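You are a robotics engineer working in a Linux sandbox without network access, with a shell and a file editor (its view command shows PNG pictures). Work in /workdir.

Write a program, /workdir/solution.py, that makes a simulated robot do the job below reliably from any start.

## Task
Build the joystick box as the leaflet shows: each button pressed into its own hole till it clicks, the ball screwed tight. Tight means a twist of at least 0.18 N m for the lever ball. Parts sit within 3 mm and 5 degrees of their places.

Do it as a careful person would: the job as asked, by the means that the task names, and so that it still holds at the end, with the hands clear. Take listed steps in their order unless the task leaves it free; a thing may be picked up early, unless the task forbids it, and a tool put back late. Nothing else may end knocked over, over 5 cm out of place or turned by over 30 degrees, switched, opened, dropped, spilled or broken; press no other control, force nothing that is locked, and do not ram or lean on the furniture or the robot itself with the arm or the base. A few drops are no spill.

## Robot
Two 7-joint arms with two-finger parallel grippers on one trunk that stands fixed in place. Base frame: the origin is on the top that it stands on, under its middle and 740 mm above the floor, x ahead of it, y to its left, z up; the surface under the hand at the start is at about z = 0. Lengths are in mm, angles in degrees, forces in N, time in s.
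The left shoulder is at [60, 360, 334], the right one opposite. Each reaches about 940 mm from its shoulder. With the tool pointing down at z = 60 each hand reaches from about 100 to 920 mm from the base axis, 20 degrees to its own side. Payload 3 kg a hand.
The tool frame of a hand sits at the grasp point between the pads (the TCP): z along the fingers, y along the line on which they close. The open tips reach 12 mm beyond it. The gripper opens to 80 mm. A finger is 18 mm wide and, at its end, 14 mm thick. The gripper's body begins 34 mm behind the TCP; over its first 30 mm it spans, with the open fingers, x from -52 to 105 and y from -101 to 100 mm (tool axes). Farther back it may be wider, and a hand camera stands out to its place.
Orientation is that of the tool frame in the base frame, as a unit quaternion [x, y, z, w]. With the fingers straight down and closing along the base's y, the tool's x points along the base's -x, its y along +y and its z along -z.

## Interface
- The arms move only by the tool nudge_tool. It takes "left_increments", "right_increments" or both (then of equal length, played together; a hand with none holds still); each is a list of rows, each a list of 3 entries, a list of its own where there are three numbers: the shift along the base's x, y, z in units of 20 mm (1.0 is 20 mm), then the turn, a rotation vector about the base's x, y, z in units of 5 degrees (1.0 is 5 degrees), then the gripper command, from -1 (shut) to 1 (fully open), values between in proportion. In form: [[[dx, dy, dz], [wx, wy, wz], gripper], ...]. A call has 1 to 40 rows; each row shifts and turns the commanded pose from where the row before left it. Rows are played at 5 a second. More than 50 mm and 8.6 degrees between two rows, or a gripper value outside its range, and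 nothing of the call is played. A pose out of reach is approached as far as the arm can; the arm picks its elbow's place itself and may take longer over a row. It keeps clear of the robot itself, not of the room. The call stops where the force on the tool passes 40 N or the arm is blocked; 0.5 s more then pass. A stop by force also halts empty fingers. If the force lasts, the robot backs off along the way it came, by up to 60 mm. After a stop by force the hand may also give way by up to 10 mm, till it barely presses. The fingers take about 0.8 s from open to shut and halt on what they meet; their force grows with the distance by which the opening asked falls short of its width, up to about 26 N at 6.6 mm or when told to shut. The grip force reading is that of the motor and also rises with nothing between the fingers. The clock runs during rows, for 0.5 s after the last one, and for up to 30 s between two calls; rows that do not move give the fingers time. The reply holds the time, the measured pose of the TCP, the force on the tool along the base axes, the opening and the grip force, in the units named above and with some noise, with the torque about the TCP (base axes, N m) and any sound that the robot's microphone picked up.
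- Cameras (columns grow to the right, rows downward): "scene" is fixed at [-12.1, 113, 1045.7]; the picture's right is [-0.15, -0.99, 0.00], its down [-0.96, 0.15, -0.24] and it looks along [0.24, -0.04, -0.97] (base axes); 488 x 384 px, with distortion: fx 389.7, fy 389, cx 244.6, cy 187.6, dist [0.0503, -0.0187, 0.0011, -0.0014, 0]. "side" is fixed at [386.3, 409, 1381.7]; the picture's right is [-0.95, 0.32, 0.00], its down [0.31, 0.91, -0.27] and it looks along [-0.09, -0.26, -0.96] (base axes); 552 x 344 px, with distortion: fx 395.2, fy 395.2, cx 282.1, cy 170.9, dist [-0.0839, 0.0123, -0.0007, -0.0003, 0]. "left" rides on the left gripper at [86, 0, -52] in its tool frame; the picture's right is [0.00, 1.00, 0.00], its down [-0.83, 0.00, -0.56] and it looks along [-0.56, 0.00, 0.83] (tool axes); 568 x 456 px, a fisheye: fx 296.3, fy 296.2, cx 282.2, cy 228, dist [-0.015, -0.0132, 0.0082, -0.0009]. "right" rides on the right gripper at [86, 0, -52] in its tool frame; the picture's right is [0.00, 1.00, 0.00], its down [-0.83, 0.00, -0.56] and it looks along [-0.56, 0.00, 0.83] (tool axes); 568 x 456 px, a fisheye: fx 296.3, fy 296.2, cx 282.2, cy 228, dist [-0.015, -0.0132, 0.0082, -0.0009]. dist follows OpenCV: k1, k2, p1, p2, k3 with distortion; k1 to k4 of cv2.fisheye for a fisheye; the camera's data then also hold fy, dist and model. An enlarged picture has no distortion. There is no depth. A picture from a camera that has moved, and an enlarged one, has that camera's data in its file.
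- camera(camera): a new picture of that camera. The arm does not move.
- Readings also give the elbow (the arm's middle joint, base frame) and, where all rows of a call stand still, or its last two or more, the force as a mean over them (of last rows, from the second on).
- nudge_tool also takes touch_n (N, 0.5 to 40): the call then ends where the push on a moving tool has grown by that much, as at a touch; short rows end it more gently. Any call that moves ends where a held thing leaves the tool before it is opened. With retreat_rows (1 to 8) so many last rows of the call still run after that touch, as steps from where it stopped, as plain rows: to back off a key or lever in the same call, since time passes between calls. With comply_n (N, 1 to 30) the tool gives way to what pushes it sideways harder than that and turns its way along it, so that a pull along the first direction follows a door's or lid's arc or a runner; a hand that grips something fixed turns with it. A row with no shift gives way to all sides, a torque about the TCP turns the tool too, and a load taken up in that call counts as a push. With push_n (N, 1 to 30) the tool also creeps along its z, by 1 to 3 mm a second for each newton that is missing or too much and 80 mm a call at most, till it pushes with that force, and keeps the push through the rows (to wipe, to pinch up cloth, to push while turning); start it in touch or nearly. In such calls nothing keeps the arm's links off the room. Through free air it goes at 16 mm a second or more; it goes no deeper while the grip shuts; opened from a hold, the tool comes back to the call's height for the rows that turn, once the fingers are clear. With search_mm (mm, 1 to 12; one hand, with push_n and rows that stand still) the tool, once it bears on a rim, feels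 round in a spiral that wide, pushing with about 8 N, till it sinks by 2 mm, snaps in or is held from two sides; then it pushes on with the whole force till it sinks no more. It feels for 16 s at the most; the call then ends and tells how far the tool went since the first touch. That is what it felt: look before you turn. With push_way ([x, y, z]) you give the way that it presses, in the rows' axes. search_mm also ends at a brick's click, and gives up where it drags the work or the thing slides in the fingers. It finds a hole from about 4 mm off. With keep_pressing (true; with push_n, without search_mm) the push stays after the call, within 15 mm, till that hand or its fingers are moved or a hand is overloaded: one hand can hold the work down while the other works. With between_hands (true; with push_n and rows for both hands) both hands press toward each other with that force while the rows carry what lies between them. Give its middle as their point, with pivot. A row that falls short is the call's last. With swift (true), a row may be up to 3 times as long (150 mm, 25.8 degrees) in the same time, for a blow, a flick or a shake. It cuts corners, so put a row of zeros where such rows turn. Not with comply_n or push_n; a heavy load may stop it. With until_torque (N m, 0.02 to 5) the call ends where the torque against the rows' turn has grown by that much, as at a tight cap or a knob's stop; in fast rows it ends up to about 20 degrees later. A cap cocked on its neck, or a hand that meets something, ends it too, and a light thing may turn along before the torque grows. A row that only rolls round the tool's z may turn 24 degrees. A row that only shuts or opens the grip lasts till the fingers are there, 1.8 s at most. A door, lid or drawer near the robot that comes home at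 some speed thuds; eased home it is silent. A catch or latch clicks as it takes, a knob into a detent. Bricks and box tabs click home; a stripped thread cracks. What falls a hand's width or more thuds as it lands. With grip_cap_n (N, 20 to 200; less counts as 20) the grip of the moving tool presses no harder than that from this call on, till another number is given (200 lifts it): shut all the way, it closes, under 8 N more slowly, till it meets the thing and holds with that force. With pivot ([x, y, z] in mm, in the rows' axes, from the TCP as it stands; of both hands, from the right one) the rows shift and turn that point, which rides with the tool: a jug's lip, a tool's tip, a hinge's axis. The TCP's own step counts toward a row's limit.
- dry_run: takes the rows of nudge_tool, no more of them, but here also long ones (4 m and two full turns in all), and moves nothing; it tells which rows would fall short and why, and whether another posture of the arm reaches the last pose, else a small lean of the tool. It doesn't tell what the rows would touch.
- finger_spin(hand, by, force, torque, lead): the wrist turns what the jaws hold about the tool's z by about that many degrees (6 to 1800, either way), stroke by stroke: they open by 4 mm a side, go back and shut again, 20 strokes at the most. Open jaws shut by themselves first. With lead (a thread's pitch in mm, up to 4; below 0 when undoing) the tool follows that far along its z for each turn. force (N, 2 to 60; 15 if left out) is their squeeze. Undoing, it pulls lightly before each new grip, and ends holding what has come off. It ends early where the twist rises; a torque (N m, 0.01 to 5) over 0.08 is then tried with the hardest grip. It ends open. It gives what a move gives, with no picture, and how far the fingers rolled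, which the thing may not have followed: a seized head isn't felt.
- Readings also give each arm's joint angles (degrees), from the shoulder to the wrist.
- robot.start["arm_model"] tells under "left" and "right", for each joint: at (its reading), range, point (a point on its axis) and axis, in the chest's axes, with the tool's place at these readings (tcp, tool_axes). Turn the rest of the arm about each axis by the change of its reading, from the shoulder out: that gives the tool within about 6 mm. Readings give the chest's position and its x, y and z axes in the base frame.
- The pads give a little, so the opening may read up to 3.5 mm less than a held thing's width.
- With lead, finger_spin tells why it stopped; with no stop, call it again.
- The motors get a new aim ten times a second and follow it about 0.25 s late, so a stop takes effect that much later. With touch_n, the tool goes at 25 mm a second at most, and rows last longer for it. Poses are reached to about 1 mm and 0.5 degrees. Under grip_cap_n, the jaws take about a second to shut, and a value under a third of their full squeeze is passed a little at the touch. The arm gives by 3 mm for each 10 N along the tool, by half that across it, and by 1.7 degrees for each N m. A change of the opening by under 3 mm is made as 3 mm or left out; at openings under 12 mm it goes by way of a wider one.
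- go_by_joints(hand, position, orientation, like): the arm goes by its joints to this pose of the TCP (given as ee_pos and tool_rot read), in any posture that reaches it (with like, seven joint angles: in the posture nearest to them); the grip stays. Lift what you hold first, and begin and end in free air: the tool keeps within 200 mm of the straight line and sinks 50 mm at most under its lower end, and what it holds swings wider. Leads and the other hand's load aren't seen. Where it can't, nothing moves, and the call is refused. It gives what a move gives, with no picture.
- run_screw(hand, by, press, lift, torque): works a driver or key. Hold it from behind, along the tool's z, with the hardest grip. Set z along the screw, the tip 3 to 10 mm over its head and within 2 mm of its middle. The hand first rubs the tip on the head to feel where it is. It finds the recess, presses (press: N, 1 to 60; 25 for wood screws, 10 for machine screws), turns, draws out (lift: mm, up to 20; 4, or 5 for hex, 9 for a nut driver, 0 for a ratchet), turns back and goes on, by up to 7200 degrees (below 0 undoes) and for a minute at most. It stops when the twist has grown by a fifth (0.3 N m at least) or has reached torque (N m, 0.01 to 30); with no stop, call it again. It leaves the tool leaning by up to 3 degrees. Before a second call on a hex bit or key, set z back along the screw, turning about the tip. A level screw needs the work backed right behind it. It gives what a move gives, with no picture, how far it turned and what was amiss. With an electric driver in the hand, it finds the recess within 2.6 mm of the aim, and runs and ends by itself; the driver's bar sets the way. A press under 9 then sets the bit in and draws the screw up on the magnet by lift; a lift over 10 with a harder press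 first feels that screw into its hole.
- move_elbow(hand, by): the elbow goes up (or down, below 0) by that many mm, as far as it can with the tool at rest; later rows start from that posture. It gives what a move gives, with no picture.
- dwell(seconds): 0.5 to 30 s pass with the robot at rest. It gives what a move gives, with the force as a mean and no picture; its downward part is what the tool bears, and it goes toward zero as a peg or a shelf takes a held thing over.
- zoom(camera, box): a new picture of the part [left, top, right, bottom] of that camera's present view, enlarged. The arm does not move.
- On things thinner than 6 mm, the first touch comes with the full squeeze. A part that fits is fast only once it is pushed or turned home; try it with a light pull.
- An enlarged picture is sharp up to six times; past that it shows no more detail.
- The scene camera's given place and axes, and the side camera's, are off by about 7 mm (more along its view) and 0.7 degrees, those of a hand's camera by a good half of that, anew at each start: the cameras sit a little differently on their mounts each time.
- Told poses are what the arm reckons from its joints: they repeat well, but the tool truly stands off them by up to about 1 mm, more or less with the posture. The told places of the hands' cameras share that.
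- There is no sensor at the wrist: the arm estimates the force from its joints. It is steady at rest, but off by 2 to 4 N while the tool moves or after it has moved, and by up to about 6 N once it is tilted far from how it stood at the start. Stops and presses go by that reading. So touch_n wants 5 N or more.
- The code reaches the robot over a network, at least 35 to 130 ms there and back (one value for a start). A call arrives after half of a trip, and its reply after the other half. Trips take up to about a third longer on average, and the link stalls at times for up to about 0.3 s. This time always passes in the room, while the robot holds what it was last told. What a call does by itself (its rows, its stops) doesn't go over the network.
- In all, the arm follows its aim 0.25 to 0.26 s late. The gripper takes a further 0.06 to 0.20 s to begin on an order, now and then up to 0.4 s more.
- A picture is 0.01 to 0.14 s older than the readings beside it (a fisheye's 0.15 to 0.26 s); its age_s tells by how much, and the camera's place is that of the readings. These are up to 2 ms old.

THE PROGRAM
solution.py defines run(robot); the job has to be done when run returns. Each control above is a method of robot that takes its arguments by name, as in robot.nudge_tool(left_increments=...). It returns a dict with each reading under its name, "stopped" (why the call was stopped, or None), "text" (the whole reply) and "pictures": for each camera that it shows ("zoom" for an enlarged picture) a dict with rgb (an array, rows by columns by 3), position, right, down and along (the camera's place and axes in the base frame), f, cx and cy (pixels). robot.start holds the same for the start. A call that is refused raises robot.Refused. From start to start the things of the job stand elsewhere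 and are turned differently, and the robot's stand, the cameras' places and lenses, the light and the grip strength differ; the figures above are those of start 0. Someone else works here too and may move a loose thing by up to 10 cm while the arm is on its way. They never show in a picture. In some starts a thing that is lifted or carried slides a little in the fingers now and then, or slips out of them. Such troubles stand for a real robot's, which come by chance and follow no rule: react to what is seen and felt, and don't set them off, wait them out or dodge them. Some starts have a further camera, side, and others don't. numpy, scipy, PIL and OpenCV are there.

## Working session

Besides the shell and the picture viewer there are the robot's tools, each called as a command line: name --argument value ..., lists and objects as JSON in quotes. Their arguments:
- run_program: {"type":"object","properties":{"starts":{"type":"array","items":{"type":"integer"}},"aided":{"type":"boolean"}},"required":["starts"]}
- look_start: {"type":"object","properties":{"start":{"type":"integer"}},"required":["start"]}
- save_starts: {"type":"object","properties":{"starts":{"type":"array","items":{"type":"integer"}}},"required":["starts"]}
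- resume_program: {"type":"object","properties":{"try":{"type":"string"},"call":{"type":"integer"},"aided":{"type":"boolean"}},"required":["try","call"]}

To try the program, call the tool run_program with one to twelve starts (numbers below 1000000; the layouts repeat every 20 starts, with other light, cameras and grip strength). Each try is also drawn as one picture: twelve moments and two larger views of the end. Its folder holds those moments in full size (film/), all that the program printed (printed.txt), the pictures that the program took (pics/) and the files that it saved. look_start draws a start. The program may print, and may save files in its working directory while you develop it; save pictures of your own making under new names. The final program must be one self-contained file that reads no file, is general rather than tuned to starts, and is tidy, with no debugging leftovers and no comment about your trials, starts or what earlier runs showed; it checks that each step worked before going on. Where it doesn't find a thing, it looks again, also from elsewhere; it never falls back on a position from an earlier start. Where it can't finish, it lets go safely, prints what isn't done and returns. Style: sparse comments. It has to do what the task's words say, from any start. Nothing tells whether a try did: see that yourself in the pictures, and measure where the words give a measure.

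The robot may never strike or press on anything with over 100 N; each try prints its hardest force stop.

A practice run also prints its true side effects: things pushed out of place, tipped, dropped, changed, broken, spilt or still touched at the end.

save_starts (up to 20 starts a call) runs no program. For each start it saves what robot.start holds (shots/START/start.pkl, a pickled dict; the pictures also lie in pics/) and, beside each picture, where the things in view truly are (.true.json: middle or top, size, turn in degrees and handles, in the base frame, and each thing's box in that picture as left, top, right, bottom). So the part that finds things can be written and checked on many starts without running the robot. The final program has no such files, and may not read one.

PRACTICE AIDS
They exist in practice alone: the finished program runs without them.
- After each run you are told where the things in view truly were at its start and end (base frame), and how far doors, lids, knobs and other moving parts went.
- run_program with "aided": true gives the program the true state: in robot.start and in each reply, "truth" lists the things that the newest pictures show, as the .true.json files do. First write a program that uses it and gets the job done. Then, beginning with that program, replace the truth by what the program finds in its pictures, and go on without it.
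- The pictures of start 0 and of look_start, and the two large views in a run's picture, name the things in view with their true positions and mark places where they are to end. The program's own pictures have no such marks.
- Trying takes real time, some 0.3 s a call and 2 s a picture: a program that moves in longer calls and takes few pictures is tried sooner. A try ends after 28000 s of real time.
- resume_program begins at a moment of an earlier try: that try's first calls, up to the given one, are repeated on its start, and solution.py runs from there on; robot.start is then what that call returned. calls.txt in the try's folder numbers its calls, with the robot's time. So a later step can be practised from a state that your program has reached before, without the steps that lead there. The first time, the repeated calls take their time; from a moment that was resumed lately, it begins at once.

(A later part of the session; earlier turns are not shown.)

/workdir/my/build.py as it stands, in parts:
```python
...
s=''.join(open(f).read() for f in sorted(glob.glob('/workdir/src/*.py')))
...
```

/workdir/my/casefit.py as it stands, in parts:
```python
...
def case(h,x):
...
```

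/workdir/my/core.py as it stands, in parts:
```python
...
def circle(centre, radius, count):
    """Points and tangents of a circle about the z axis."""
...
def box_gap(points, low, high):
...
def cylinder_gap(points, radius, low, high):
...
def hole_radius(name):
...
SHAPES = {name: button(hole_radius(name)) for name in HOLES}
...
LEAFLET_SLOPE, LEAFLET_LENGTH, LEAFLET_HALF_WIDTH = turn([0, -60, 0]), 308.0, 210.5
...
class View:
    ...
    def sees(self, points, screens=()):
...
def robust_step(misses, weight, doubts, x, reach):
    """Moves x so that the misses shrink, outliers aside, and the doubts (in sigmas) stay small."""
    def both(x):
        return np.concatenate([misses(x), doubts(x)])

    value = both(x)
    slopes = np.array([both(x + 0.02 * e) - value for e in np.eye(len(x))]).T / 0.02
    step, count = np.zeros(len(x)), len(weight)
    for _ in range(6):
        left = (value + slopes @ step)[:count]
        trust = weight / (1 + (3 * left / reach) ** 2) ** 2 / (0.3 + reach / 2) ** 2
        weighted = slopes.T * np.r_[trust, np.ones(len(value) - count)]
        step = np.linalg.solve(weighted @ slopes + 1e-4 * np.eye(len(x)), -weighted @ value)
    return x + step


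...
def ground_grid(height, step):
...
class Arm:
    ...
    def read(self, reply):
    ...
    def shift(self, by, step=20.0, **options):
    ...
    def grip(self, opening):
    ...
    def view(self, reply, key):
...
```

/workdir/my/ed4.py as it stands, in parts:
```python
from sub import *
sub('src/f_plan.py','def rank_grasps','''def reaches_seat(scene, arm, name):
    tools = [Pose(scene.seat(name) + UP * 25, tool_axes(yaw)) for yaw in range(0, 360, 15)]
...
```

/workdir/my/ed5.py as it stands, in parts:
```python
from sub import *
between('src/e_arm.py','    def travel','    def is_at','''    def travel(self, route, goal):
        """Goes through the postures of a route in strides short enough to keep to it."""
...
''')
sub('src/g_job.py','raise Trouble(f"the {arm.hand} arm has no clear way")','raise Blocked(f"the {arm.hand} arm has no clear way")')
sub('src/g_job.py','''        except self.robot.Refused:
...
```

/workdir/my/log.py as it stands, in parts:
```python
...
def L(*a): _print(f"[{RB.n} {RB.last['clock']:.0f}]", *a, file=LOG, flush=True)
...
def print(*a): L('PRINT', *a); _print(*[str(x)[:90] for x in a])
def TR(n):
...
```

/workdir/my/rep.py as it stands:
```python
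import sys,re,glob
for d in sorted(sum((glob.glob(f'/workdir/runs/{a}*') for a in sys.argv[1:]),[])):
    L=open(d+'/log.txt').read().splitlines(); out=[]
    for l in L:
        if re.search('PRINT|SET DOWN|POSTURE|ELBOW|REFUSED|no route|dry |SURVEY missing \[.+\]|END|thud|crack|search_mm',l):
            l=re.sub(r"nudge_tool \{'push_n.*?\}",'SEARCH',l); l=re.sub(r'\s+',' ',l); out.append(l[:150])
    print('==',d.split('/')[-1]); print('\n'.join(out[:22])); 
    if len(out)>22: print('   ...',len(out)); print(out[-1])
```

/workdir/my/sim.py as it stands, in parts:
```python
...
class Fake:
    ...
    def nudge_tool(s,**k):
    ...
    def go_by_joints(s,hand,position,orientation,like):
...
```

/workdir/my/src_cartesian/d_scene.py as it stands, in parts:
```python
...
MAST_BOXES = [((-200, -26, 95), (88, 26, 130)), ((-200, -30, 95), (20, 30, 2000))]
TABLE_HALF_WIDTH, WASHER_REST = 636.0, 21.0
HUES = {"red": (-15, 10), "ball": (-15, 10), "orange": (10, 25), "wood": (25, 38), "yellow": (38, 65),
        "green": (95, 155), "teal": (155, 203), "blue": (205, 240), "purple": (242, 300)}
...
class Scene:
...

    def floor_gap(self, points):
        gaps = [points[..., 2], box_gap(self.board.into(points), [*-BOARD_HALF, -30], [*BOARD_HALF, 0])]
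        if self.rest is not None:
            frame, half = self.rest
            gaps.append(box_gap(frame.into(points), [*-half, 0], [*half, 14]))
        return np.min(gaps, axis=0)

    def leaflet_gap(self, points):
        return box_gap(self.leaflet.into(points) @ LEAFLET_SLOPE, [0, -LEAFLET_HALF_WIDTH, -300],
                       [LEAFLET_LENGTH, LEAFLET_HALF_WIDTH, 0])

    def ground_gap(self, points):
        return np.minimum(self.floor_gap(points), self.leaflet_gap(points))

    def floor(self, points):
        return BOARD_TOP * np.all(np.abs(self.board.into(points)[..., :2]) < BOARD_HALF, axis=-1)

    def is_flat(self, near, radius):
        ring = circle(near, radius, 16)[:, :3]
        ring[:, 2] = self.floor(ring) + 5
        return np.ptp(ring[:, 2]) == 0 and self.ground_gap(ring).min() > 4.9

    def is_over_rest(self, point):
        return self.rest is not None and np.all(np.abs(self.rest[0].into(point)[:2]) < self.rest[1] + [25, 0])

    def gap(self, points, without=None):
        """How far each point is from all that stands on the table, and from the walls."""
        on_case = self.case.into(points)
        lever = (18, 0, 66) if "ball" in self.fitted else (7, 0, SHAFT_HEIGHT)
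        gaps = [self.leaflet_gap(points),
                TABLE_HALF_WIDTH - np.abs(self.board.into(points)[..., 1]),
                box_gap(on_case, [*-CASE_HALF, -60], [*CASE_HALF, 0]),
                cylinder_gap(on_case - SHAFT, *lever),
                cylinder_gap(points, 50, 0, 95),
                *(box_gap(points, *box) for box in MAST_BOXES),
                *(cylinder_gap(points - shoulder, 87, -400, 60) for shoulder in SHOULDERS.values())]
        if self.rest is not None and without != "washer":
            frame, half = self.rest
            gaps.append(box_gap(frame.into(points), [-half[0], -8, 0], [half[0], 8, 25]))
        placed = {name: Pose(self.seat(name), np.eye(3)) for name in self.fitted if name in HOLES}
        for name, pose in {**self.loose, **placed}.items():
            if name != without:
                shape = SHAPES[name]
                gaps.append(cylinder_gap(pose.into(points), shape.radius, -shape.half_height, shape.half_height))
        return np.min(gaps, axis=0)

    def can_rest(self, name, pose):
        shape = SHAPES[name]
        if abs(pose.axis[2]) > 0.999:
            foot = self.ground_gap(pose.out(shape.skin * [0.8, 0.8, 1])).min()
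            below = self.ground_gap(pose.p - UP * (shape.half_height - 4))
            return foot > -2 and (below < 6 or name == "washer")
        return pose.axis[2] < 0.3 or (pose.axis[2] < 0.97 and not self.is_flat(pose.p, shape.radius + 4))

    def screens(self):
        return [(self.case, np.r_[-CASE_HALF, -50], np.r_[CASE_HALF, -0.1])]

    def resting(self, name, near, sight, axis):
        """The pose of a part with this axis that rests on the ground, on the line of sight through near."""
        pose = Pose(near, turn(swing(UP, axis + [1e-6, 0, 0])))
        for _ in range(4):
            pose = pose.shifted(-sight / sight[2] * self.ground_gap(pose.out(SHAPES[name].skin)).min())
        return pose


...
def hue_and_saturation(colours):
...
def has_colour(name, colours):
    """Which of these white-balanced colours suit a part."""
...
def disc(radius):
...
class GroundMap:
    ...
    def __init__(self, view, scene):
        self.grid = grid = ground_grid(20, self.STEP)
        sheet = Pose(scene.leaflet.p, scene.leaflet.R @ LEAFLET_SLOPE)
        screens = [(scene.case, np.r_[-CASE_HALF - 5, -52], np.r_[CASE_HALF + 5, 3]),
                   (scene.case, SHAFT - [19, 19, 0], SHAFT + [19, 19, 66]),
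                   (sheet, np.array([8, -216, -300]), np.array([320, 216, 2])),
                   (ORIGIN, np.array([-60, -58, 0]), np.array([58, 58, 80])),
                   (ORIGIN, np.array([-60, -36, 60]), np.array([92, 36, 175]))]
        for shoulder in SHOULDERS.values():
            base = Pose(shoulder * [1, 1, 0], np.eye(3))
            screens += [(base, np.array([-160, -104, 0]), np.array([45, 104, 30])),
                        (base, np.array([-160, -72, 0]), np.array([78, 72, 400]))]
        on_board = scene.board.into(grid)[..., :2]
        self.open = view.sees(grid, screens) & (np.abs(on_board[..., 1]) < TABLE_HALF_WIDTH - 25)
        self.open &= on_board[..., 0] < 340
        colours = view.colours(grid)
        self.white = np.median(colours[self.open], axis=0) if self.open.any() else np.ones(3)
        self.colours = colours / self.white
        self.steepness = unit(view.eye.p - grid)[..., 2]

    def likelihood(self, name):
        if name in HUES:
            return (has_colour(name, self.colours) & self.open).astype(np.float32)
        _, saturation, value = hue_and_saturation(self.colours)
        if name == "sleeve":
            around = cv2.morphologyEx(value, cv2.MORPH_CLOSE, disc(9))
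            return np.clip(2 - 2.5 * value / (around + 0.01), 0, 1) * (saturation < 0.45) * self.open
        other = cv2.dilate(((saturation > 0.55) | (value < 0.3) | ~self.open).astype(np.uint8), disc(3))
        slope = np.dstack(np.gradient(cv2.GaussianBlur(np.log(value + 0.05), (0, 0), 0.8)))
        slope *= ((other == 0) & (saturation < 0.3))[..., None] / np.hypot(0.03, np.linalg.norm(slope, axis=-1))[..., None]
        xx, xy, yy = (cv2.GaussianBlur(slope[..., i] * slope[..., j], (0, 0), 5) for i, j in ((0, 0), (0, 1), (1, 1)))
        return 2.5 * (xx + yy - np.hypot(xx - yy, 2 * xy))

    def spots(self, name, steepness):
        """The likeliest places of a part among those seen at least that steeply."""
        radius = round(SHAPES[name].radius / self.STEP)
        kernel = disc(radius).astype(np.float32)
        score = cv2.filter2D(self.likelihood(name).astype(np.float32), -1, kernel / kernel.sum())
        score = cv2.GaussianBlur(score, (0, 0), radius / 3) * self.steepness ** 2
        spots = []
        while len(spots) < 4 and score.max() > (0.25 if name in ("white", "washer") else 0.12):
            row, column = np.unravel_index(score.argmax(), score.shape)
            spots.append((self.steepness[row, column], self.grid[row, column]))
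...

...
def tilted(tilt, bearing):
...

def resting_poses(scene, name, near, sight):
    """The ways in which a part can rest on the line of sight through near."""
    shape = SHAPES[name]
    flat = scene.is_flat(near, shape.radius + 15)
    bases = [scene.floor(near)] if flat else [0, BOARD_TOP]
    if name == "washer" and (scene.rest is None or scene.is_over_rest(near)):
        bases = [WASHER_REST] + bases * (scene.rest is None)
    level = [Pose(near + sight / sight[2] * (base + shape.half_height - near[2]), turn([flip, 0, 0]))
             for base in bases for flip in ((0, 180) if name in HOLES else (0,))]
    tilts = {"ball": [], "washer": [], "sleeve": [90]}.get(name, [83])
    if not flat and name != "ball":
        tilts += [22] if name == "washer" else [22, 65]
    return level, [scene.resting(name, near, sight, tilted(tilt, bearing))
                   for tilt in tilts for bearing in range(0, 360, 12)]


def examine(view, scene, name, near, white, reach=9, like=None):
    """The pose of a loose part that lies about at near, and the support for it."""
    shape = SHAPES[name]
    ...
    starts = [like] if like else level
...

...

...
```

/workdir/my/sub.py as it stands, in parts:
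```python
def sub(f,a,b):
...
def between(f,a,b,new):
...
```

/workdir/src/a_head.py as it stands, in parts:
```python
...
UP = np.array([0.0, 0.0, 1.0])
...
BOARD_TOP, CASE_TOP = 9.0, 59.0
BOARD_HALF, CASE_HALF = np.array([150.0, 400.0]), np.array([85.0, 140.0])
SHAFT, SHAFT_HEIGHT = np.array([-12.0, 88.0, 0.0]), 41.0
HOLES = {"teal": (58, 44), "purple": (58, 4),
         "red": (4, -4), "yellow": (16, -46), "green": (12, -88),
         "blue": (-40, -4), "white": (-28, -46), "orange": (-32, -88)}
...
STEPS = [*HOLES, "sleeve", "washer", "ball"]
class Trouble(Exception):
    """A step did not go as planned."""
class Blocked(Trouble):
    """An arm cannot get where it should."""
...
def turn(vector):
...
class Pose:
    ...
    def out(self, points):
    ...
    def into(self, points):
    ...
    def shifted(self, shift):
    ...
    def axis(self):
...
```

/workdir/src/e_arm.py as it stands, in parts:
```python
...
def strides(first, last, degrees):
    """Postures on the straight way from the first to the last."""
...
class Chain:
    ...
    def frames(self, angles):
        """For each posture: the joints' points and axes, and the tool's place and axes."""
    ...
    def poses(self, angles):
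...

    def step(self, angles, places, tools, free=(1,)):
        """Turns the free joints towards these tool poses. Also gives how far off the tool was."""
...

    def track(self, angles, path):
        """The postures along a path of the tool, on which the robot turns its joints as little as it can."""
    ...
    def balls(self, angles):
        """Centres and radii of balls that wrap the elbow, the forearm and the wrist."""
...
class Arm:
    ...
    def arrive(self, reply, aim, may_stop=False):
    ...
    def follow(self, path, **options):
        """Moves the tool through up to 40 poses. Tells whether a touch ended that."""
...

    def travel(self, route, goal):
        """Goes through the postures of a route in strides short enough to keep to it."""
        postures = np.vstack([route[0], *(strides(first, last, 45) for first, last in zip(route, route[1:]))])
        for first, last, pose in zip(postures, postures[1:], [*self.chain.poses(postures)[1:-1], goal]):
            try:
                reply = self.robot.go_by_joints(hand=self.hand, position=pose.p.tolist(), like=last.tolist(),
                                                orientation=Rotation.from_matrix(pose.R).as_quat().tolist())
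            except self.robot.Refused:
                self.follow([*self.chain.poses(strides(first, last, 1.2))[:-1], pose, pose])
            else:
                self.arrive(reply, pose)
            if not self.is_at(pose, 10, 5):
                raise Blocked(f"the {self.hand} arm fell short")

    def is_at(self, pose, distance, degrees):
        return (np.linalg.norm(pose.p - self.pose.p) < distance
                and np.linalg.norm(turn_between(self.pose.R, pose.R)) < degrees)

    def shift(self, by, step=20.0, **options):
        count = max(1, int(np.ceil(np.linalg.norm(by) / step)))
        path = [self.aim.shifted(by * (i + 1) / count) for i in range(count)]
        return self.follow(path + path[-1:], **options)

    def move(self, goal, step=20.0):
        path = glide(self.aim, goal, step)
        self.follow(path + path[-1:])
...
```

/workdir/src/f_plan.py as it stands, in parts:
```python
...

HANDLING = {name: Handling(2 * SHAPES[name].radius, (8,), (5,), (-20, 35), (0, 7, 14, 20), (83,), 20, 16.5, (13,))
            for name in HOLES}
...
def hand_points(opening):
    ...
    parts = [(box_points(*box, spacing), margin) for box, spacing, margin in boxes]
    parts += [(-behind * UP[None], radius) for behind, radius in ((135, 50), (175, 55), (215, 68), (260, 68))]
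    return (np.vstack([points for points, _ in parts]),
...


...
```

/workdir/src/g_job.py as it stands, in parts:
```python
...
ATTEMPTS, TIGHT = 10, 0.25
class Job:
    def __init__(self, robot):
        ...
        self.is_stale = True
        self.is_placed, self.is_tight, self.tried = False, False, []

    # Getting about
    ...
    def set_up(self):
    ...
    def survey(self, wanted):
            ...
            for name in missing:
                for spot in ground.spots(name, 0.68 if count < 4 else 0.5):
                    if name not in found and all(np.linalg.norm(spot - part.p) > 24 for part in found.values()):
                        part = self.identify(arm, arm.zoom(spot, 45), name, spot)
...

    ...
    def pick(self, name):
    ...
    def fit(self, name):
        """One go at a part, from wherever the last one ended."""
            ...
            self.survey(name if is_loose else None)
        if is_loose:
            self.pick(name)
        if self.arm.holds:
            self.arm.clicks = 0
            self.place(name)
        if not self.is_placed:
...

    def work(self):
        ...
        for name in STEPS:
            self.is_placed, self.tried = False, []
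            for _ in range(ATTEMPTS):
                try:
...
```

```bash
cd /workdir
cd my && cat > ed6.py <<'EOF'
from sub import *
between('src/e_arm.py','    def travel','    def is_at','''    def travel(self, route, goal):
        """Leads the tool along a route of postures at a gentle pace, and keeps the elbow to it."""
        chain = self.chain
        for leg in range(1, len(route)):
            postures = chain.paced(route[leg - 1], route[leg], 22 if self.holds else 36)
            path = chain.poses(postures)
            path[-1] = goal if leg == len(route) - 1 else path[-1]
            while path:
                foreseen = chain.track(self.angles, path[:39])[1:]
                drift = np.linalg.norm(chain.balls(foreseen)[0] - chain.balls(postures[:39])[0], axis=-1).max(1)
                count = min(len(drift), max(2, np.argmax(np.r_[drift > 15, True])))
                self.follow(path[:count] + [path[count - 1]])
                if not self.is_at(path[count - 1], 10, 5):
                    raise Blocked(f"the {self.hand} arm fell short")
                self.take_posture(postures[count - 1])
                path, postures = path[count:], postures[count:]

    def take_posture(self, angles):
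        if np.abs(angles - self.angles).max() > 6:
            with suppress(self.robot.Refused):
                orientation = Rotation.from_matrix(self.aim.R).as_quat().tolist()
                self.arrive(self.robot.go_by_joints(hand=self.hand, position=self.aim.p.tolist(),
                                                    orientation=orientation, like=angles.tolist()), self.aim)

''')
sub('src/e_arm.py','''    def step(self''','''    def paced(self, first, last, step):
        """Postures from the first to the last that move the tool by a row each."""
        fine = np.vstack([first, strides(first, last, 0.1)])
        places, tools = self.frames(fine)[2:]
        turns = np.degrees(Rotation.from_matrix(tools[1:] @ tools[:-1].transpose(0, 2, 1)).magnitude())
        rows = np.cumsum(np.maximum(np.linalg.norm(np.diff(places, axis=0), axis=1) / step, turns / 7))
        return fine[1 + np.searchsorted(rows, np.linspace(0, rows[-1], int(rows[-1]) + 2)[1:])]

    def step(self''')
sub('src/d_scene.py','TABLE_HALF_WIDTH, WASHER_REST = 636.0, 21.0\n','''WASHER_REST = 21.0
# The room, from the middle of the board.
SIDE_WALLS, FAR_WALL, DOOR_KNOB = 636.0, 362.0, ((318, -425, 155), (400, -357, 390))
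''')
sub('src/d_scene.py','        on_case = self.case.into(points)\n','        on_case, on_board = self.case.into(points), self.board.into(points)\n')
sub('src/d_scene.py','''                TABLE_HALF_WIDTH - np.abs(self.board.into(points)[..., 1]),
''','''                SIDE_WALLS - np.abs(on_board[..., 1]), FAR_WALL - on_board[..., 0], box_gap(on_board, *DOOR_KNOB),
''')
sub('src/d_scene.py','< TABLE_HALF_WIDTH - 25)','< SIDE_WALLS - 25)')
sub('src/d_scene.py','on_board[..., 0] < 340','on_board[..., 0] < FAR_WALL - 20')
sub('src/f_plan.py','((135, 50), (175, 55), (215, 68), (260, 68))','((135, 50), (175, 55), (215, 68), (260, 68), (290, 50))')
EOF
python3 ed6.py && cd .. && python3 my/build.py log && cd my && time OMP_NUM_THREADS=1 timeout 575 python3 sim.py 0 0 1 4 5 9 11 14 15 16 17
```

```text
L0 22s/516s teal(317,-280,t86)r65 >te(499,-366,t0) >ba(451,584,t0)
L4 26s/563s >ba(324,-141,t0)
L1 75s/619s blue(432,-344,t83)r60 >bl(497,-416,t0) orange(256,-345,t83)l-100 >or(457,584,t83) orange(457,584,t83)l-40 >or(457,584,t0) >ba(457,584,t0)
L5 67s/603s red(194,-145,t83)l-80 >re(451,584,t83) red(451,584,t83)l-35 >re(451,584,t0) yellow(440,-344,t83)r60 >ye(499,-416,t0)
L11 22s/515s blue(403,-288,t80)r60 >bl(500,-366,t0)
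L9 71s/626s yellow(301,-445,t83)r65 >ye(500,-515,t0) green(198,-220,t83)l-85 >gr(499,460,t83) green(499,460,t83)l-40 >gr(474,260,t0)
L15 68s/545s orange(293,-330,t21)l-20 sleeve(535,241,t64)l-70 >sl(474,534,t90) sleeve(474,534,t90)l70 ball(276,459,t0)l50 >ba(474,534,t0)
L14 134s/739s teal(243,-353,t83)l-96 >te(473,535,t83) teal(473,535,t83)l60 >te(423,585,t0) red(149,-270,t83)l128 >re(473,535,t83) red(473,535,t83)l60 >re(423,585,t0) >ba(525,-340,t0) ball(525,-340,t0)r0 nr2
L16 107s/603s red(196,-207,t83)l-83 >re(405,633,t83) red(405,633,t83)l-35 >re(455,583,t0) orange(195,-249,t83)l-85 >or(405,633,t83) orange(405,633,t83)l-35 >or(455,583,t0)
L17 66s/549s green(155,16,t82)l-77 >gr(474,534,t83) green(474,534,t83)l-40 >gr(474,534,t0)
real	5m38.336s
user	10m37.342s
sys	0m13.974s
```

```bash
cd /workdir/my && cat > ed7.py <<'EOF'
from sub import *
between('src/d_scene.py','    def floor_gap','    def is_over_rest','''    def floor_gap(self, points):
        """How far each point is from the table, the board, the washer's rest and the top of the case."""
        gaps = [points[..., 2], box_gap(self.board.into(points), [*-BOARD_HALF, -30], [*BOARD_HALF, 0]),
                box_gap(self.case.into(points), [*-CASE_HALF, -60], [*CASE_HALF, 0])]
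        if self.rest is not None:
            frame, half = self.rest
            gaps.append(box_gap(frame.into(points), [*-half, 0], [*half, 14]))
        return np.min(gaps, axis=0)

    def leaflet_gap(self, points):
        return box_gap(self.leaflet.into(points) @ LEAFLET_SLOPE, [0, -LEAFLET_HALF_WIDTH, -300],
                       [LEAFLET_LENGTH, LEAFLET_HALF_WIDTH, 0])

    def ground_gap(self, points):
        """How far each point is from all that a part can rest on."""
        gap = np.minimum(self.floor_gap(points), self.leaflet_gap(points))
        if points[..., 2].max() > CASE_TOP - 5:
            for name in HOLES:
                hole = self.case.into(points) - [*HOLES[name], 0]
                if name in self.fitted:
                    gap = np.minimum(gap, cylinder_gap(hole, hole_radius(name) + 2, -5, 6))
                    gap = np.minimum(gap, cylinder_gap(hole, hole_radius(name) - 3, -5, 9.5))
                else:
                    gap = np.maximum(gap, hole_radius(name) - np.hypot(hole[..., 0], hole[..., 1]))
        return gap

    def is_over_case(self, points):
        return np.all(np.abs(self.case.into(points)[..., :2]) < CASE_HALF, axis=-1)

    def floor(self, points):
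        is_over_board = np.all(np.abs(self.board.into(points)[..., :2]) < BOARD_HALF, axis=-1)
        return np.where(self.is_over_case(points), self.case.p[2], self.board.p[2] * is_over_board)

    def is_flat(self, near, radius):
        rings = np.vstack([circle(near, r, 16) for r in (radius, radius / 2)])[:, :3]
        rings[:, 2] = self.floor(near) + 5
        return np.abs(self.ground_gap(rings) - 5).max() < 0.1

''')
sub('src/d_scene.py','''                box_gap(on_case, [*-CASE_HALF, -60], [*CASE_HALF, 0]),
                cylinder_gap(on_case - SHAFT''','''                box_gap(on_case, [*-CASE_HALF, -60], [*CASE_HALF, -2]),
                cylinder_gap(on_case - SHAFT''')
between('src/d_scene.py','    def can_rest','    def screens','''    def can_rest(self, name, pose):
        shape = SHAPES[name]
        if abs(pose.axis[2]) > 0.999:
            foot = self.ground_gap(pose.out(shape.skin * [0.8, 0.8, 1])).min()
            below = self.ground_gap(pose.p - UP * (shape.half_height - 4))
            return foot > -2 and (below < 6 or name == "washer")
        return abs(pose.axis[2]) < 0.3 or (pose.axis[2] < 0.99 and not self.is_flat(pose.p, shape.radius + 4))

''')
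sub('src/d_scene.py','''        for _ in range(4):
            pose = pose.shifted(-sight''','''        for _ in range(6):
            pose = pose.shifted(-sight''')
sub('src/d_scene.py','''        self.grid = grid = ground_grid(20, self.STEP)
''','''        self.grid = grid = ground_grid(20, self.STEP)
        self.on_case = scene.is_over_case(grid)
        grid[self.on_case, 2] = CASE_TOP + 12
''')
sub('src/d_scene.py','''                   (scene.case, SHAFT - [19, 19, 0], SHAFT + [19, 19, 66]),
''','''                   (scene.case, SHAFT - [7, 7, 0], SHAFT + [7, 7, SHAFT_HEIGHT]),
''')
sub('src/d_scene.py','''        self.open = view.sees(grid, screens) & (np.abs(on_board[..., 1]) < SIDE_WALLS - 25)
        self.open &= on_board[..., 0] < FAR_WALL - 20
''','''        seen = view.sees(grid, screens) & np.all(np.abs(on_board) < [FAR_WALL - 5, SIDE_WALLS - 10], axis=-1)
        self.open, self.on_case = seen & ~self.on_case, seen & self.on_case
''')
between('src/d_scene.py','    def likelihood','        other = cv2.dilate','''    def likelihood(self, name, on_case=False):
        area = self.on_case if on_case else self.open
        _, saturation, value = hue_and_saturation(self.colours)
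        if name == "sleeve":
            around = cv2.morphologyEx(value, cv2.MORPH_CLOSE, disc(9))
            return np.clip(2 - (2 if on_case else 2.5) * value / (around + 0.01), 0, 1) * (saturation < 0.45) * area
        if name in HUES or on_case:
            return (has_colour(name, self.colours) & (value > 0.5 * on_case) & area).astype(np.float32)
''')
sub('src/d_scene.py','def spots(self, name, steepness):','def spots(self, name, steepness, on_case):')
sub('src/d_scene.py','cv2.filter2D(self.likelihood(name).astype','cv2.filter2D(self.likelihood(name, on_case).astype')
between('src/d_scene.py','def resting_poses','def examine','''def resting_poses(scene, name, near, sight):
    """The ways in which a part can rest on the line of sight through near: level ones and tilted ones."""
    shape = SHAPES[name]
    flat = scene.is_flat(near, shape.radius + 15)
    bases = [scene.floor(near)] if flat or scene.is_over_case(near) else [0, BOARD_TOP]
    if name == "washer" and (scene.rest is None or scene.is_over_rest(near)):
        bases = [WASHER_REST] + bases * (scene.rest is None)
    level = [Pose(near + sight / sight[2] * (base + shape.half_height - near[2]), turn([flip, 0, 0]))
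             for base in bases for flip in ((0, 180) if name in HOLES else (0,))]
    tilts = {"ball": [], "washer": [], "sleeve": [90]}.get(name, [83])
    if not flat and name != "ball":
        tilts += [22] if name == "washer" else [22, 65]
        tilts += [10, 45, 110, 140] * bool(scene.is_over_case(near))
    return level, [scene.resting(name, near, sight, tilted(tilt, bearing))
                   for tilt in tilts for bearing in range(0, 360, 12)]


''')
sub('src/f_plan.py','(0, 7, 14, 20), (83,)','(0, 7, 14, 20), (83, 105, 125)')
sub('src/g_job.py','''        self.is_placed, self.is_tight, self.tried = False, False, []
''','''        self.is_placed, self.is_tight, self.was_held, self.tried = False, False, False, []
''')
sub('src/g_job.py','''                for spot in ground.spots(name, 0.68 if count < 4 else 0.5):
''','''                areas = (False, True) if name == wanted and self.was_held else (False,)
                for spot in (spot for area in areas for spot in ground.spots(name, 0.68 if count < 4 else 0.5, area)):
''')
sub('src/g_job.py','''        if is_loose:
            self.pick(name)
        if self.arm.holds:
            self.arm.clicks = 0
''','''        if is_loose:
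            self.pick(name)
        if self.arm.holds:
            self.arm.clicks, self.was_held = 0, True
''')
sub('src/g_job.py','self.is_placed, self.tried = False, []\n            for','self.is_placed, self.was_held, self.tried = False, False, []\n            for')
EOF
python3 ed7.py && cat > drop.py <<'EOF'


# ---------------- development only: lets each part fall once, somewhere on its way ----------------
import zlib
_travel = Arm.travel; DROPPED = set(); ATTEMPTS = 5
def travel(a, route, goal):
    rng = np.random.default_rng([zlib.crc32(RB.start['pictures']['right']['rgb'].tobytes()), len(DROPPED)])
    if a.holds and a.holds not in DROPPED and a.holds in WHICH:
        n = a.holds; DROPPED.add(n)
        fine = np.vstack([a.chain.paced(x, y, 22) for x, y in zip(route, route[1:])]); k = int(np.clip(rng.uniform(FROM, 1.0) * len(fine), 4, len(fine) - 1))
        leg = np.cumsum([len(a.chain.paced(x, y, 22)) for x, y in zip(route, route[1:])]).searchsorted(k - 3, 'right')
        _travel(a, np.vstack([route[:leg + 1], fine[k - 4]]), a.chain.poses(fine[k - 4][None])[0])
        rows = a.rows(a.chain.poses(fine[k - 3:k + 1])); R = list(rows.values())[0]
        for r in R[1:]: r[2] = (a.width + 9) / 40 - 1
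        a.read(RB.nudge_tool(**rows)); a.aim = a.pose; L('DROP', n, a.pose.p); a.holds = None; a.shift(UP * 25); a.grip(0); RB.dwell(seconds=3); RB.camera(camera='scene'); RB.camera(camera=a.hand); L('DROPPED AT', *TR(n))
        raise Trouble(f'dropped {n}')
    return _travel(a, route, goal)
Arm.travel = travel
def work(s):
    s.set_up()
    for name in STEPS:
        s.is_placed, s.was_held, s.tried = False, False, []
        for _ in range(ATTEMPTS):
            try: s.fit(name)
            except (Trouble, s.robot.Refused) as trouble: L('PRINT', trouble); s.is_stale = True
            if name in s.scene.fitted: break
        else:
            print('GAVE UP', name)
            if s.arm.holds: return
Job.work = work
WHICH, FROM = STEPS, 0.3
EOF
sed -i "s/'PRINT|SET DOWN/'DROP|PRINT|SET DOWN/; s/out\[:22\]/out[:N]/; s/len(out)>22/len(out)>N/; 1a N=45" rep.py; cd .. && python3 my/build.py log drop
```

```text
(no output)
```

run_program --starts '[222,223]' --aided true

```text
start 222: the program ran to its end; ended at 795 s after 669 calls; force stops 0; side effects: as green is still touched; picture: runs/026_start222/film.png
truly, at the start (base frame, mm): shaft sleeve middle [492.0, 142.0, 25.0], turned -13.0 degrees; dust washer middle [325.0, 311.0, 22.0], turned 90.0 degrees; large red arcade button middle [138.0, -215.0, 15.0], turned 88.0 degrees; large yellow arcade button middle [484.0, -222.0, 24.0], turned 144.0 degrees; large green arcade button middle [183.0, 151.0, 15.0], turned -155.0 degrees; large blue arcade button middle [383.0, -243.0, 24.0], turned -16.0 degrees; large white arcade button middle [229.0, -127.0, 24.0], turned 19.0 degrees; large orange arcade button middle [331.0, -391.0, 15.0], turned -38.0 degrees; small teal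 arcade button middle [349.0, -100.0, 24.0], turned -20.0 degrees; small purple arcade button middle [508.0, -119.0, 24.0], turned -158.0 degrees; lever ball middle [370.0, 455.0, 26.0], turned 135.0 degrees; joystick box leaflet middle [647.0, 79.0, 133.0], turned -90.0 degrees; peg rest middle [325.0, 345.0, 17.0], turned -90.0 degrees; joystick case middle [385.0, 85.0, 55.0], turned -90.0 degrees; grey project board middle [375.0, 85.0, 5.0], turned -90.0 degrees
truly, at the end (base frame, mm): shaft sleeve middle [492.0, 142.0, 25.0], turned -13.0 degrees; dust washer middle [325.0, 311.0, 22.0], turned 90.0 degrees; large red arcade button middle [389.0, 81.0, 54.0], turned 180.0 degrees; large yellow arcade button middle [401.0, 39.0, 54.0], turned 154.0 degrees; large green arcade button middle [480.0, -340.0, 475.0], turned 13.0 degrees; large blue arcade button middle [383.0, -243.0, 24.0], turned -16.0 degrees; large white arcade button middle [229.0, -127.0, 24.0], turned 19.0 degrees; large orange arcade button middle [331.0, -391.0, 15.0], turned -38.0 degrees; small teal arcade button middle [443.0, 129.0, 54.0], turned -16.0 degrees; small purple arcade button middle [538.0, 11.0, 20.0], turned -107.0 degrees; lever ball middle [370.0, 455.0, 26.0], turned 135.0 degrees
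GAVE UP purple
GAVE UP green

start 223: the program ran to its end; ended at 1368 s after 1155 calls; force stops 0; side effects: as white is still touched; picture: runs/026_start223/film.png
truly, at the start (base frame, mm): shaft sleeve middle [505.0, 216.0, 25.0], turned 128.0 degrees; dust washer middle [325.0, 311.0, 22.0], turned 90.0 degrees; large red arcade button middle [198.0, -265.0, 15.0], turned -46.0 degrees; large yellow arcade button middle [402.0, -281.0, 24.0], turned 164.0 degrees; large green arcade button middle [176.0, -37.0, 15.0], turned -112.0 degrees; large blue arcade button middle [331.0, -175.0, 24.0], turned 1.0 degrees; large white arcade button middle [116.0, -164.0, 15.0], turned 163.0 degrees; large orange arcade button middle [332.0, -339.0, 15.0], turned 44.0 degrees; small teal arcade button middle [492.0, -244.0, 24.0], turned -8.0 degrees; small purple arcade button middle [520.0, -6.0, 24.0], turned -116.0 degrees; lever ball middle [383.0, 389.0, 26.0], turned -13.0 degrees; joystick box leaflet middle [650.0, 85.0, 133.0], turned -90.0 degrees; peg rest middle [325.0, 345.0, 17.0], turned -90.0 degrees; joystick case middle [385.0, 85.0, 55.0], turned -90.0 degrees
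truly, at the end (base frame, mm): shaft sleeve middle [505.0, 216.0, 25.0], turned 128.0 degrees; dust washer middle [325.0, 311.0, 22.0], turned 90.0 degrees; large red arcade button middle [614.0, 421.0, 15.0], turned 171.0 degrees; large yellow arcade button middle [402.0, 39.0, 54.0], turned 170.0 degrees; large green arcade button middle [398.0, -3.0, 54.0], turned -131.0 degrees; large blue arcade button middle [346.0, 81.0, 54.0], turned 63.0 degrees; large white arcade button middle [482.0, 341.0, 470.0], turned 171.0 degrees; large orange arcade button middle [332.0, -339.0, 15.0], turned 44.0 degrees; small teal arcade button middle [444.0, 129.0, 54.0], turned -77.0 degrees; small purple arcade button middle [444.0, 89.0, 54.0], turned -8.0 degrees; lever ball middle [383.0, 389.0, 26.0], turned -13.0 degrees
GAVE UP red
GAVE UP white
```

```bash
cd /workdir; python3 my/rep.py 026 | grep -v -e "no route" -e " dry " | cut -c1-130; for s in 222 223; do grep -c "no route" runs/026_start$s/log.txt; grep -c " dry " runs/026_start$s/log.txt; grep -c go_by runs/026_start$s/calls.txt; done
```

```text
== 026_start222
[86 104] DROP teal [397.6 -8.1 111.5]
[91 110] DROPPED AT [376. -49. 74.] 0
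[91 110] PRINT dropped teal
[169 197] DROP purple [461. 53.9 118.6]
[174 203] DROPPED AT [538. 11. 20.] 79
[174 203] PRINT dropped purple
[194 208] PRINT the purple part cannot be reached
[214 234] PRINT the purple part cannot be reached
[234 259] PRINT the purple part cannot be reached
[254 283] PRINT the purple part cannot be reached
[254 283] PRINT GAVE UP purple
[287 342] PRINT the red part was not gripped
[353 382] REFUSED go_by_joints it found no way there; nothing moved [ 187.3 -260.2 88.8] [ 79.3 31.7 0. 117. 39. 19.1 -72.5]
[375 405] DROP red [393.8 40.6 108.5]
[380 410] DROPPED AT [397. -2. 71.] 96
[380 410] PRINT dropped red
[432 512] SET DOWN [457.1 584.8 87. ]
[464 548] SET DOWN [490.9 542.7 61.4]
[480 569] POSTURE [392.3 81.2 151.7] [ 40. -0. 0. 150. 0. 30. -20.] [-31. 0.1 31. 0. -0.4 0. 0.2] None
[518 615] DROP yellow [458.4 -74.4 107.2]
[523 621] DROPPED AT [ 474. -131. 24.] 0
[523 621] PRINT dropped yellow
[593 698] PRINT the green part slipped out of the fingers
[627 743] PRINT there is no place to put the green part down
[640 754] SURVEY missing ['green']
[640 754] PRINT there is no place to put the green part down
   ... 51
[669 795] END 3 cpu 270
== 026_start223
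[90 111] nudge_tool {} [489.5, 33.2, 137.8] F [-0.4, -1.6, 0.1] w 36.0 thud []
[90 111] DROP teal [489.5 33.2 137.8]
[95 116] DROPPED AT [ 461. -125. 22.] 83
[95 116] PRINT dropped teal
[139 195] SET DOWN [ 519.4 -415.9 79.3]
[164 226] SET DOWN [ 516.2 -359.5 60.3]
[226 301] DROP purple [468.1 61.6 108.2]
[231 306] DROPPED AT [493. 41. 24.] 0
[231 306] PRINT dropped purple
[305 391] REFUSED go_by_joints it found no way there; nothing moved [ 198.7 -264.9 93. ] [ 77.5 34.6 0. 106.7 0.1 38.8 -48.5]
[318 404] DROP red [ 326.3 -123.2 104.2]
[323 410] DROPPED AT [ 287. -148. 25.] 83
[323 410] PRINT dropped red
[366 464] nudge_tool {} [501.9, 415.6, 135.0] F [-0.8, 1.4, -0.3] w 0.0 thud stopped in row 3 (left hand): the held thing left the
[366 464] PRINT the red part slipped out of the fingers
[425 531] POSTURE [488.2 427.8 157.8] [ -9. -1. 0. 150. -0. 31. -47.] [ 15.5 -0.1 -15.6 0.1 -0.6 -0.1 0.6] None
[431 537] PRINT the red part is no longer where it was seen
[486 596] PRINT the red part was not found
[546 664] POSTURE [488.2 427.8 157.8] [ -9. -1. 0. 150. -0. 31. -75.] [ 15.8 -0.2 -15.9 0.1 -0.7 0. 0.4] None
[552 669] PRINT the red part is no longer where it was seen
[552 669] PRINT GAVE UP red
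[585 703] SURVEY missing ['red']
[611 736] DROP yellow [427.3 -66.4 111.3]
[616 741] DROPPED AT [ 432. -125. 24.] 0
[616 741] PRINT dropped yellow
[649 774] SURVEY missing ['red']
[718 853] nudge_tool {} [297.3, -38.3, 156.6] F [-0.8, 0.8, 0.5] w 41.8 thud []
[718 853] DROP green [297.3 -38.3 156.6]
[723 859] DROPPED AT [264. -8. 25.] 83
[723 859] PRINT dropped green
[762 899] SURVEY missing ['red']
[795 978] SET DOWN [484.2 513.5 79.5]
[827 1012] SET DOWN [451.5 534.4 61.1]
[886 1082] DROP blue [369.6 -3.4 150.5]
[891 1087] DROPPED AT [ 373. -186. 24.] 0
[891 1087] PRINT dropped blue
[924 1118] SURVEY missing ['red']
[1006 1209] nudge_tool {} [212.1, -93.9, 113.0] F [-1.7, 0.3, 0.8] w 41.8 thud []
[1006 1209] DROP white [212.1 -93.9 113. ]
[1011 1214] DROPPED AT [183. -68. 15.] 180
[1011 1214] PRINT dropped white
[1041 1243] SURVEY missing ['red']
[1062 1270] PRINT there is no place to put the white part down
[1092 1299] SURVEY missing ['red', 'white']
   ... 52
[1155 1368] END 5 cpu 306
0
19
48
0
1
143/workdir/my/rep.py:6: SyntaxWarning: invalid escape sequence '\['
  if re.search('DROP|PRINT|SET DOWN|POSTURE|ELBOW|REFUSED|no route|dry |SURVEY missing \[.+\]|END|thud|crack|search_mm',l):
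```

```bash
cd /workdir && sed -i "s/re.search('DROP/re.search(r'DROP/" my/rep.py; f=runs/026_start222/log.txt; grep -A12 "DROPPED AT .538" $f | cut -c1-150 | tail -4; grep furniture $f; sed -n '/green part slipped/,$p' $f | grep -e "examine green" -e PICKED | head -4; echo; grep -B14 "red part was not gripped" $f | cut -c1-160 | tail -4; grep " dry " $f | head -3 | cut -c1-200; f=runs/026_start223/log.txt; echo; sed -n '/red part slipped/,$p' $f | grep "examine red" | head -12; sed -n '/dropped white/,$p' $f | grep -e "examine white" -e PICKED | head -4
```

```text
[183 208]   examine purple  [312.3  51.7  73. ] tilt 84 sup 0.19 err [-225.7   40.7   53. ] 79
[184 208]   examine green  [180.8 152.3  15. ] tilt 0 sup 0.79 err [-2.2  1.3  0. ] 0
[185 208]   examine sleeve  [490.5 139.5  25. ] tilt 0 sup 0.80 err [-1.5 -2.5 -0. ] 0
[186 208]   examine white  [ 226.7 -123.3   27.4] tilt 20 sup 0.47 err [-2.3  3.7  3.4] 0
[12 12] furniture [np.float64(0.74), np.float64(0.84)] [373.4  88.4   9.2] [546.9  82.   -0.1]
[50 62] furniture [np.float64(0.81), np.float64(0.86)] [374.1  84.2   9.1] [547.6  79.6   0. ]
[600 704]   examine green  [275.9  48.   25.5] tilt 85 sup 0.40 err [-1.1  2.   1.5] 180
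[604 704]   examine green  [278.3  44.6  28.3] tilt 60 sup 0.46 err [ 1.3 -1.4  4.3] 180
[616 728]   examine green like [277.2  49.2  28.3] tilt 60 sup 0.28 err [0.2 3.2 4.3] 180
[616 728]   examine green  [277.5  46.   24. ] tilt 180 sup 0.59 err [ 0.5 -0.   0. ] 180

[282 334]   examine red like [ 137.8 -214.5   15. ] tilt 0 sup 0.86 err [-0.2  0.5  0. ] 0
[284 338]      nudge_tool {'touch_n': 10} [138.1, -214.3, 28.1] F [-1.9, -0.4, -0.8] w 45.9 None  []
[284 338]     settled [0.3 0.1 0.1] aim [0. 0. 0.] rot [ 0.2 -0.1 -0.1]
[287 342] PRINT the red part was not gripped
[304 365]     dry left row 1: the arm would meet the robot's body; short by 5.0 mm and 1.0 degrees; no clear posture reaches the last pose from here; it does with the tool turned by [-14.0, 1.0
[306 365]     dry left row 1: the arm would meet the robot's body; short by 5.0 mm and 1.0 degrees; no clear posture reaches the last pose from here; it does with the tool turned by [-14.0, 3.0
[308 365]     dry left row 1: the arm would meet the robot's body; short by 7.0 mm and 1.0 degrees; no clear posture reaches the last pose from here; it does with the tool turned by [-15.0, -1.

[371 469]   examine red  [384.7 387.1  24. ] tilt 0 sup 0.55 err [-229.3  -33.9    9. ] 180
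[387 487]   examine red  [617.  420.6  16.1] tilt 83 sup 0.41 err [ 3.  -0.4  1.1] 180
[388 487]   examine red  [631.8 426.8  16.1] tilt 83 sup 0.22 err [17.8  5.8  1.1] 180
[397 497]   examine red  [613.6 418.9  16.1] tilt 83 sup 0.35 err [-0.4 -2.1  1.1] 180
[411 515]   examine red  [616.4 420.1  15. ] tilt 0 sup 0.34 err [ 2.4 -0.9  0. ] 180
[416 521]   examine red  [616.6 419.2  15. ] tilt 0 sup 0.31 err [ 2.6 -1.8  0. ] 180
[418 521]   examine red  [613.4 425.2  15. ] tilt 0 sup 0.49 err [-0.6  4.2 -0. ] 180
[431 537]   examine red like [614.8 421.3  15. ] tilt 0 sup 0.32 err [ 0.8  0.3 -0. ] 180
[431 537]   examine red  [614.6 419.6  15.1] tilt 180 sup 0.33 err [ 0.6 -1.4  0.1] 180
[437 544]   examine red  [384.7 386.9  24. ] tilt 0 sup 0.55 err [-229.3  -34.1    9. ] 180
[452 561]   examine red  [616.4 420.6  16.1] tilt 83 sup 0.40 err [ 2.4 -0.4  1.1] 180
[453 561]   examine red  [631.2 426.7  16.1] tilt 83 sup 0.22 err [17.2  5.7  1.1] 180
[1019 1225]   examine white  [326.5 309.2  32.6] tilt 67 sup 0.22 err [143.5 377.2  17.6] 180
[1023 1225]   examine white  [180.2 -66.   15. ] tilt 180 sup 0.67 err [-2.8  2.  -0. ] 180
[1057 1261]   examine white like [182.4 -68.1  15.1] tilt 180 sup 0.68 err [-0.6 -0.1  0.1] 180
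[1062 1270] PICKED white left w 32.4 lean -165 q [ 66.9  14.1   3.  142.   25.6  32.   46.9]
```

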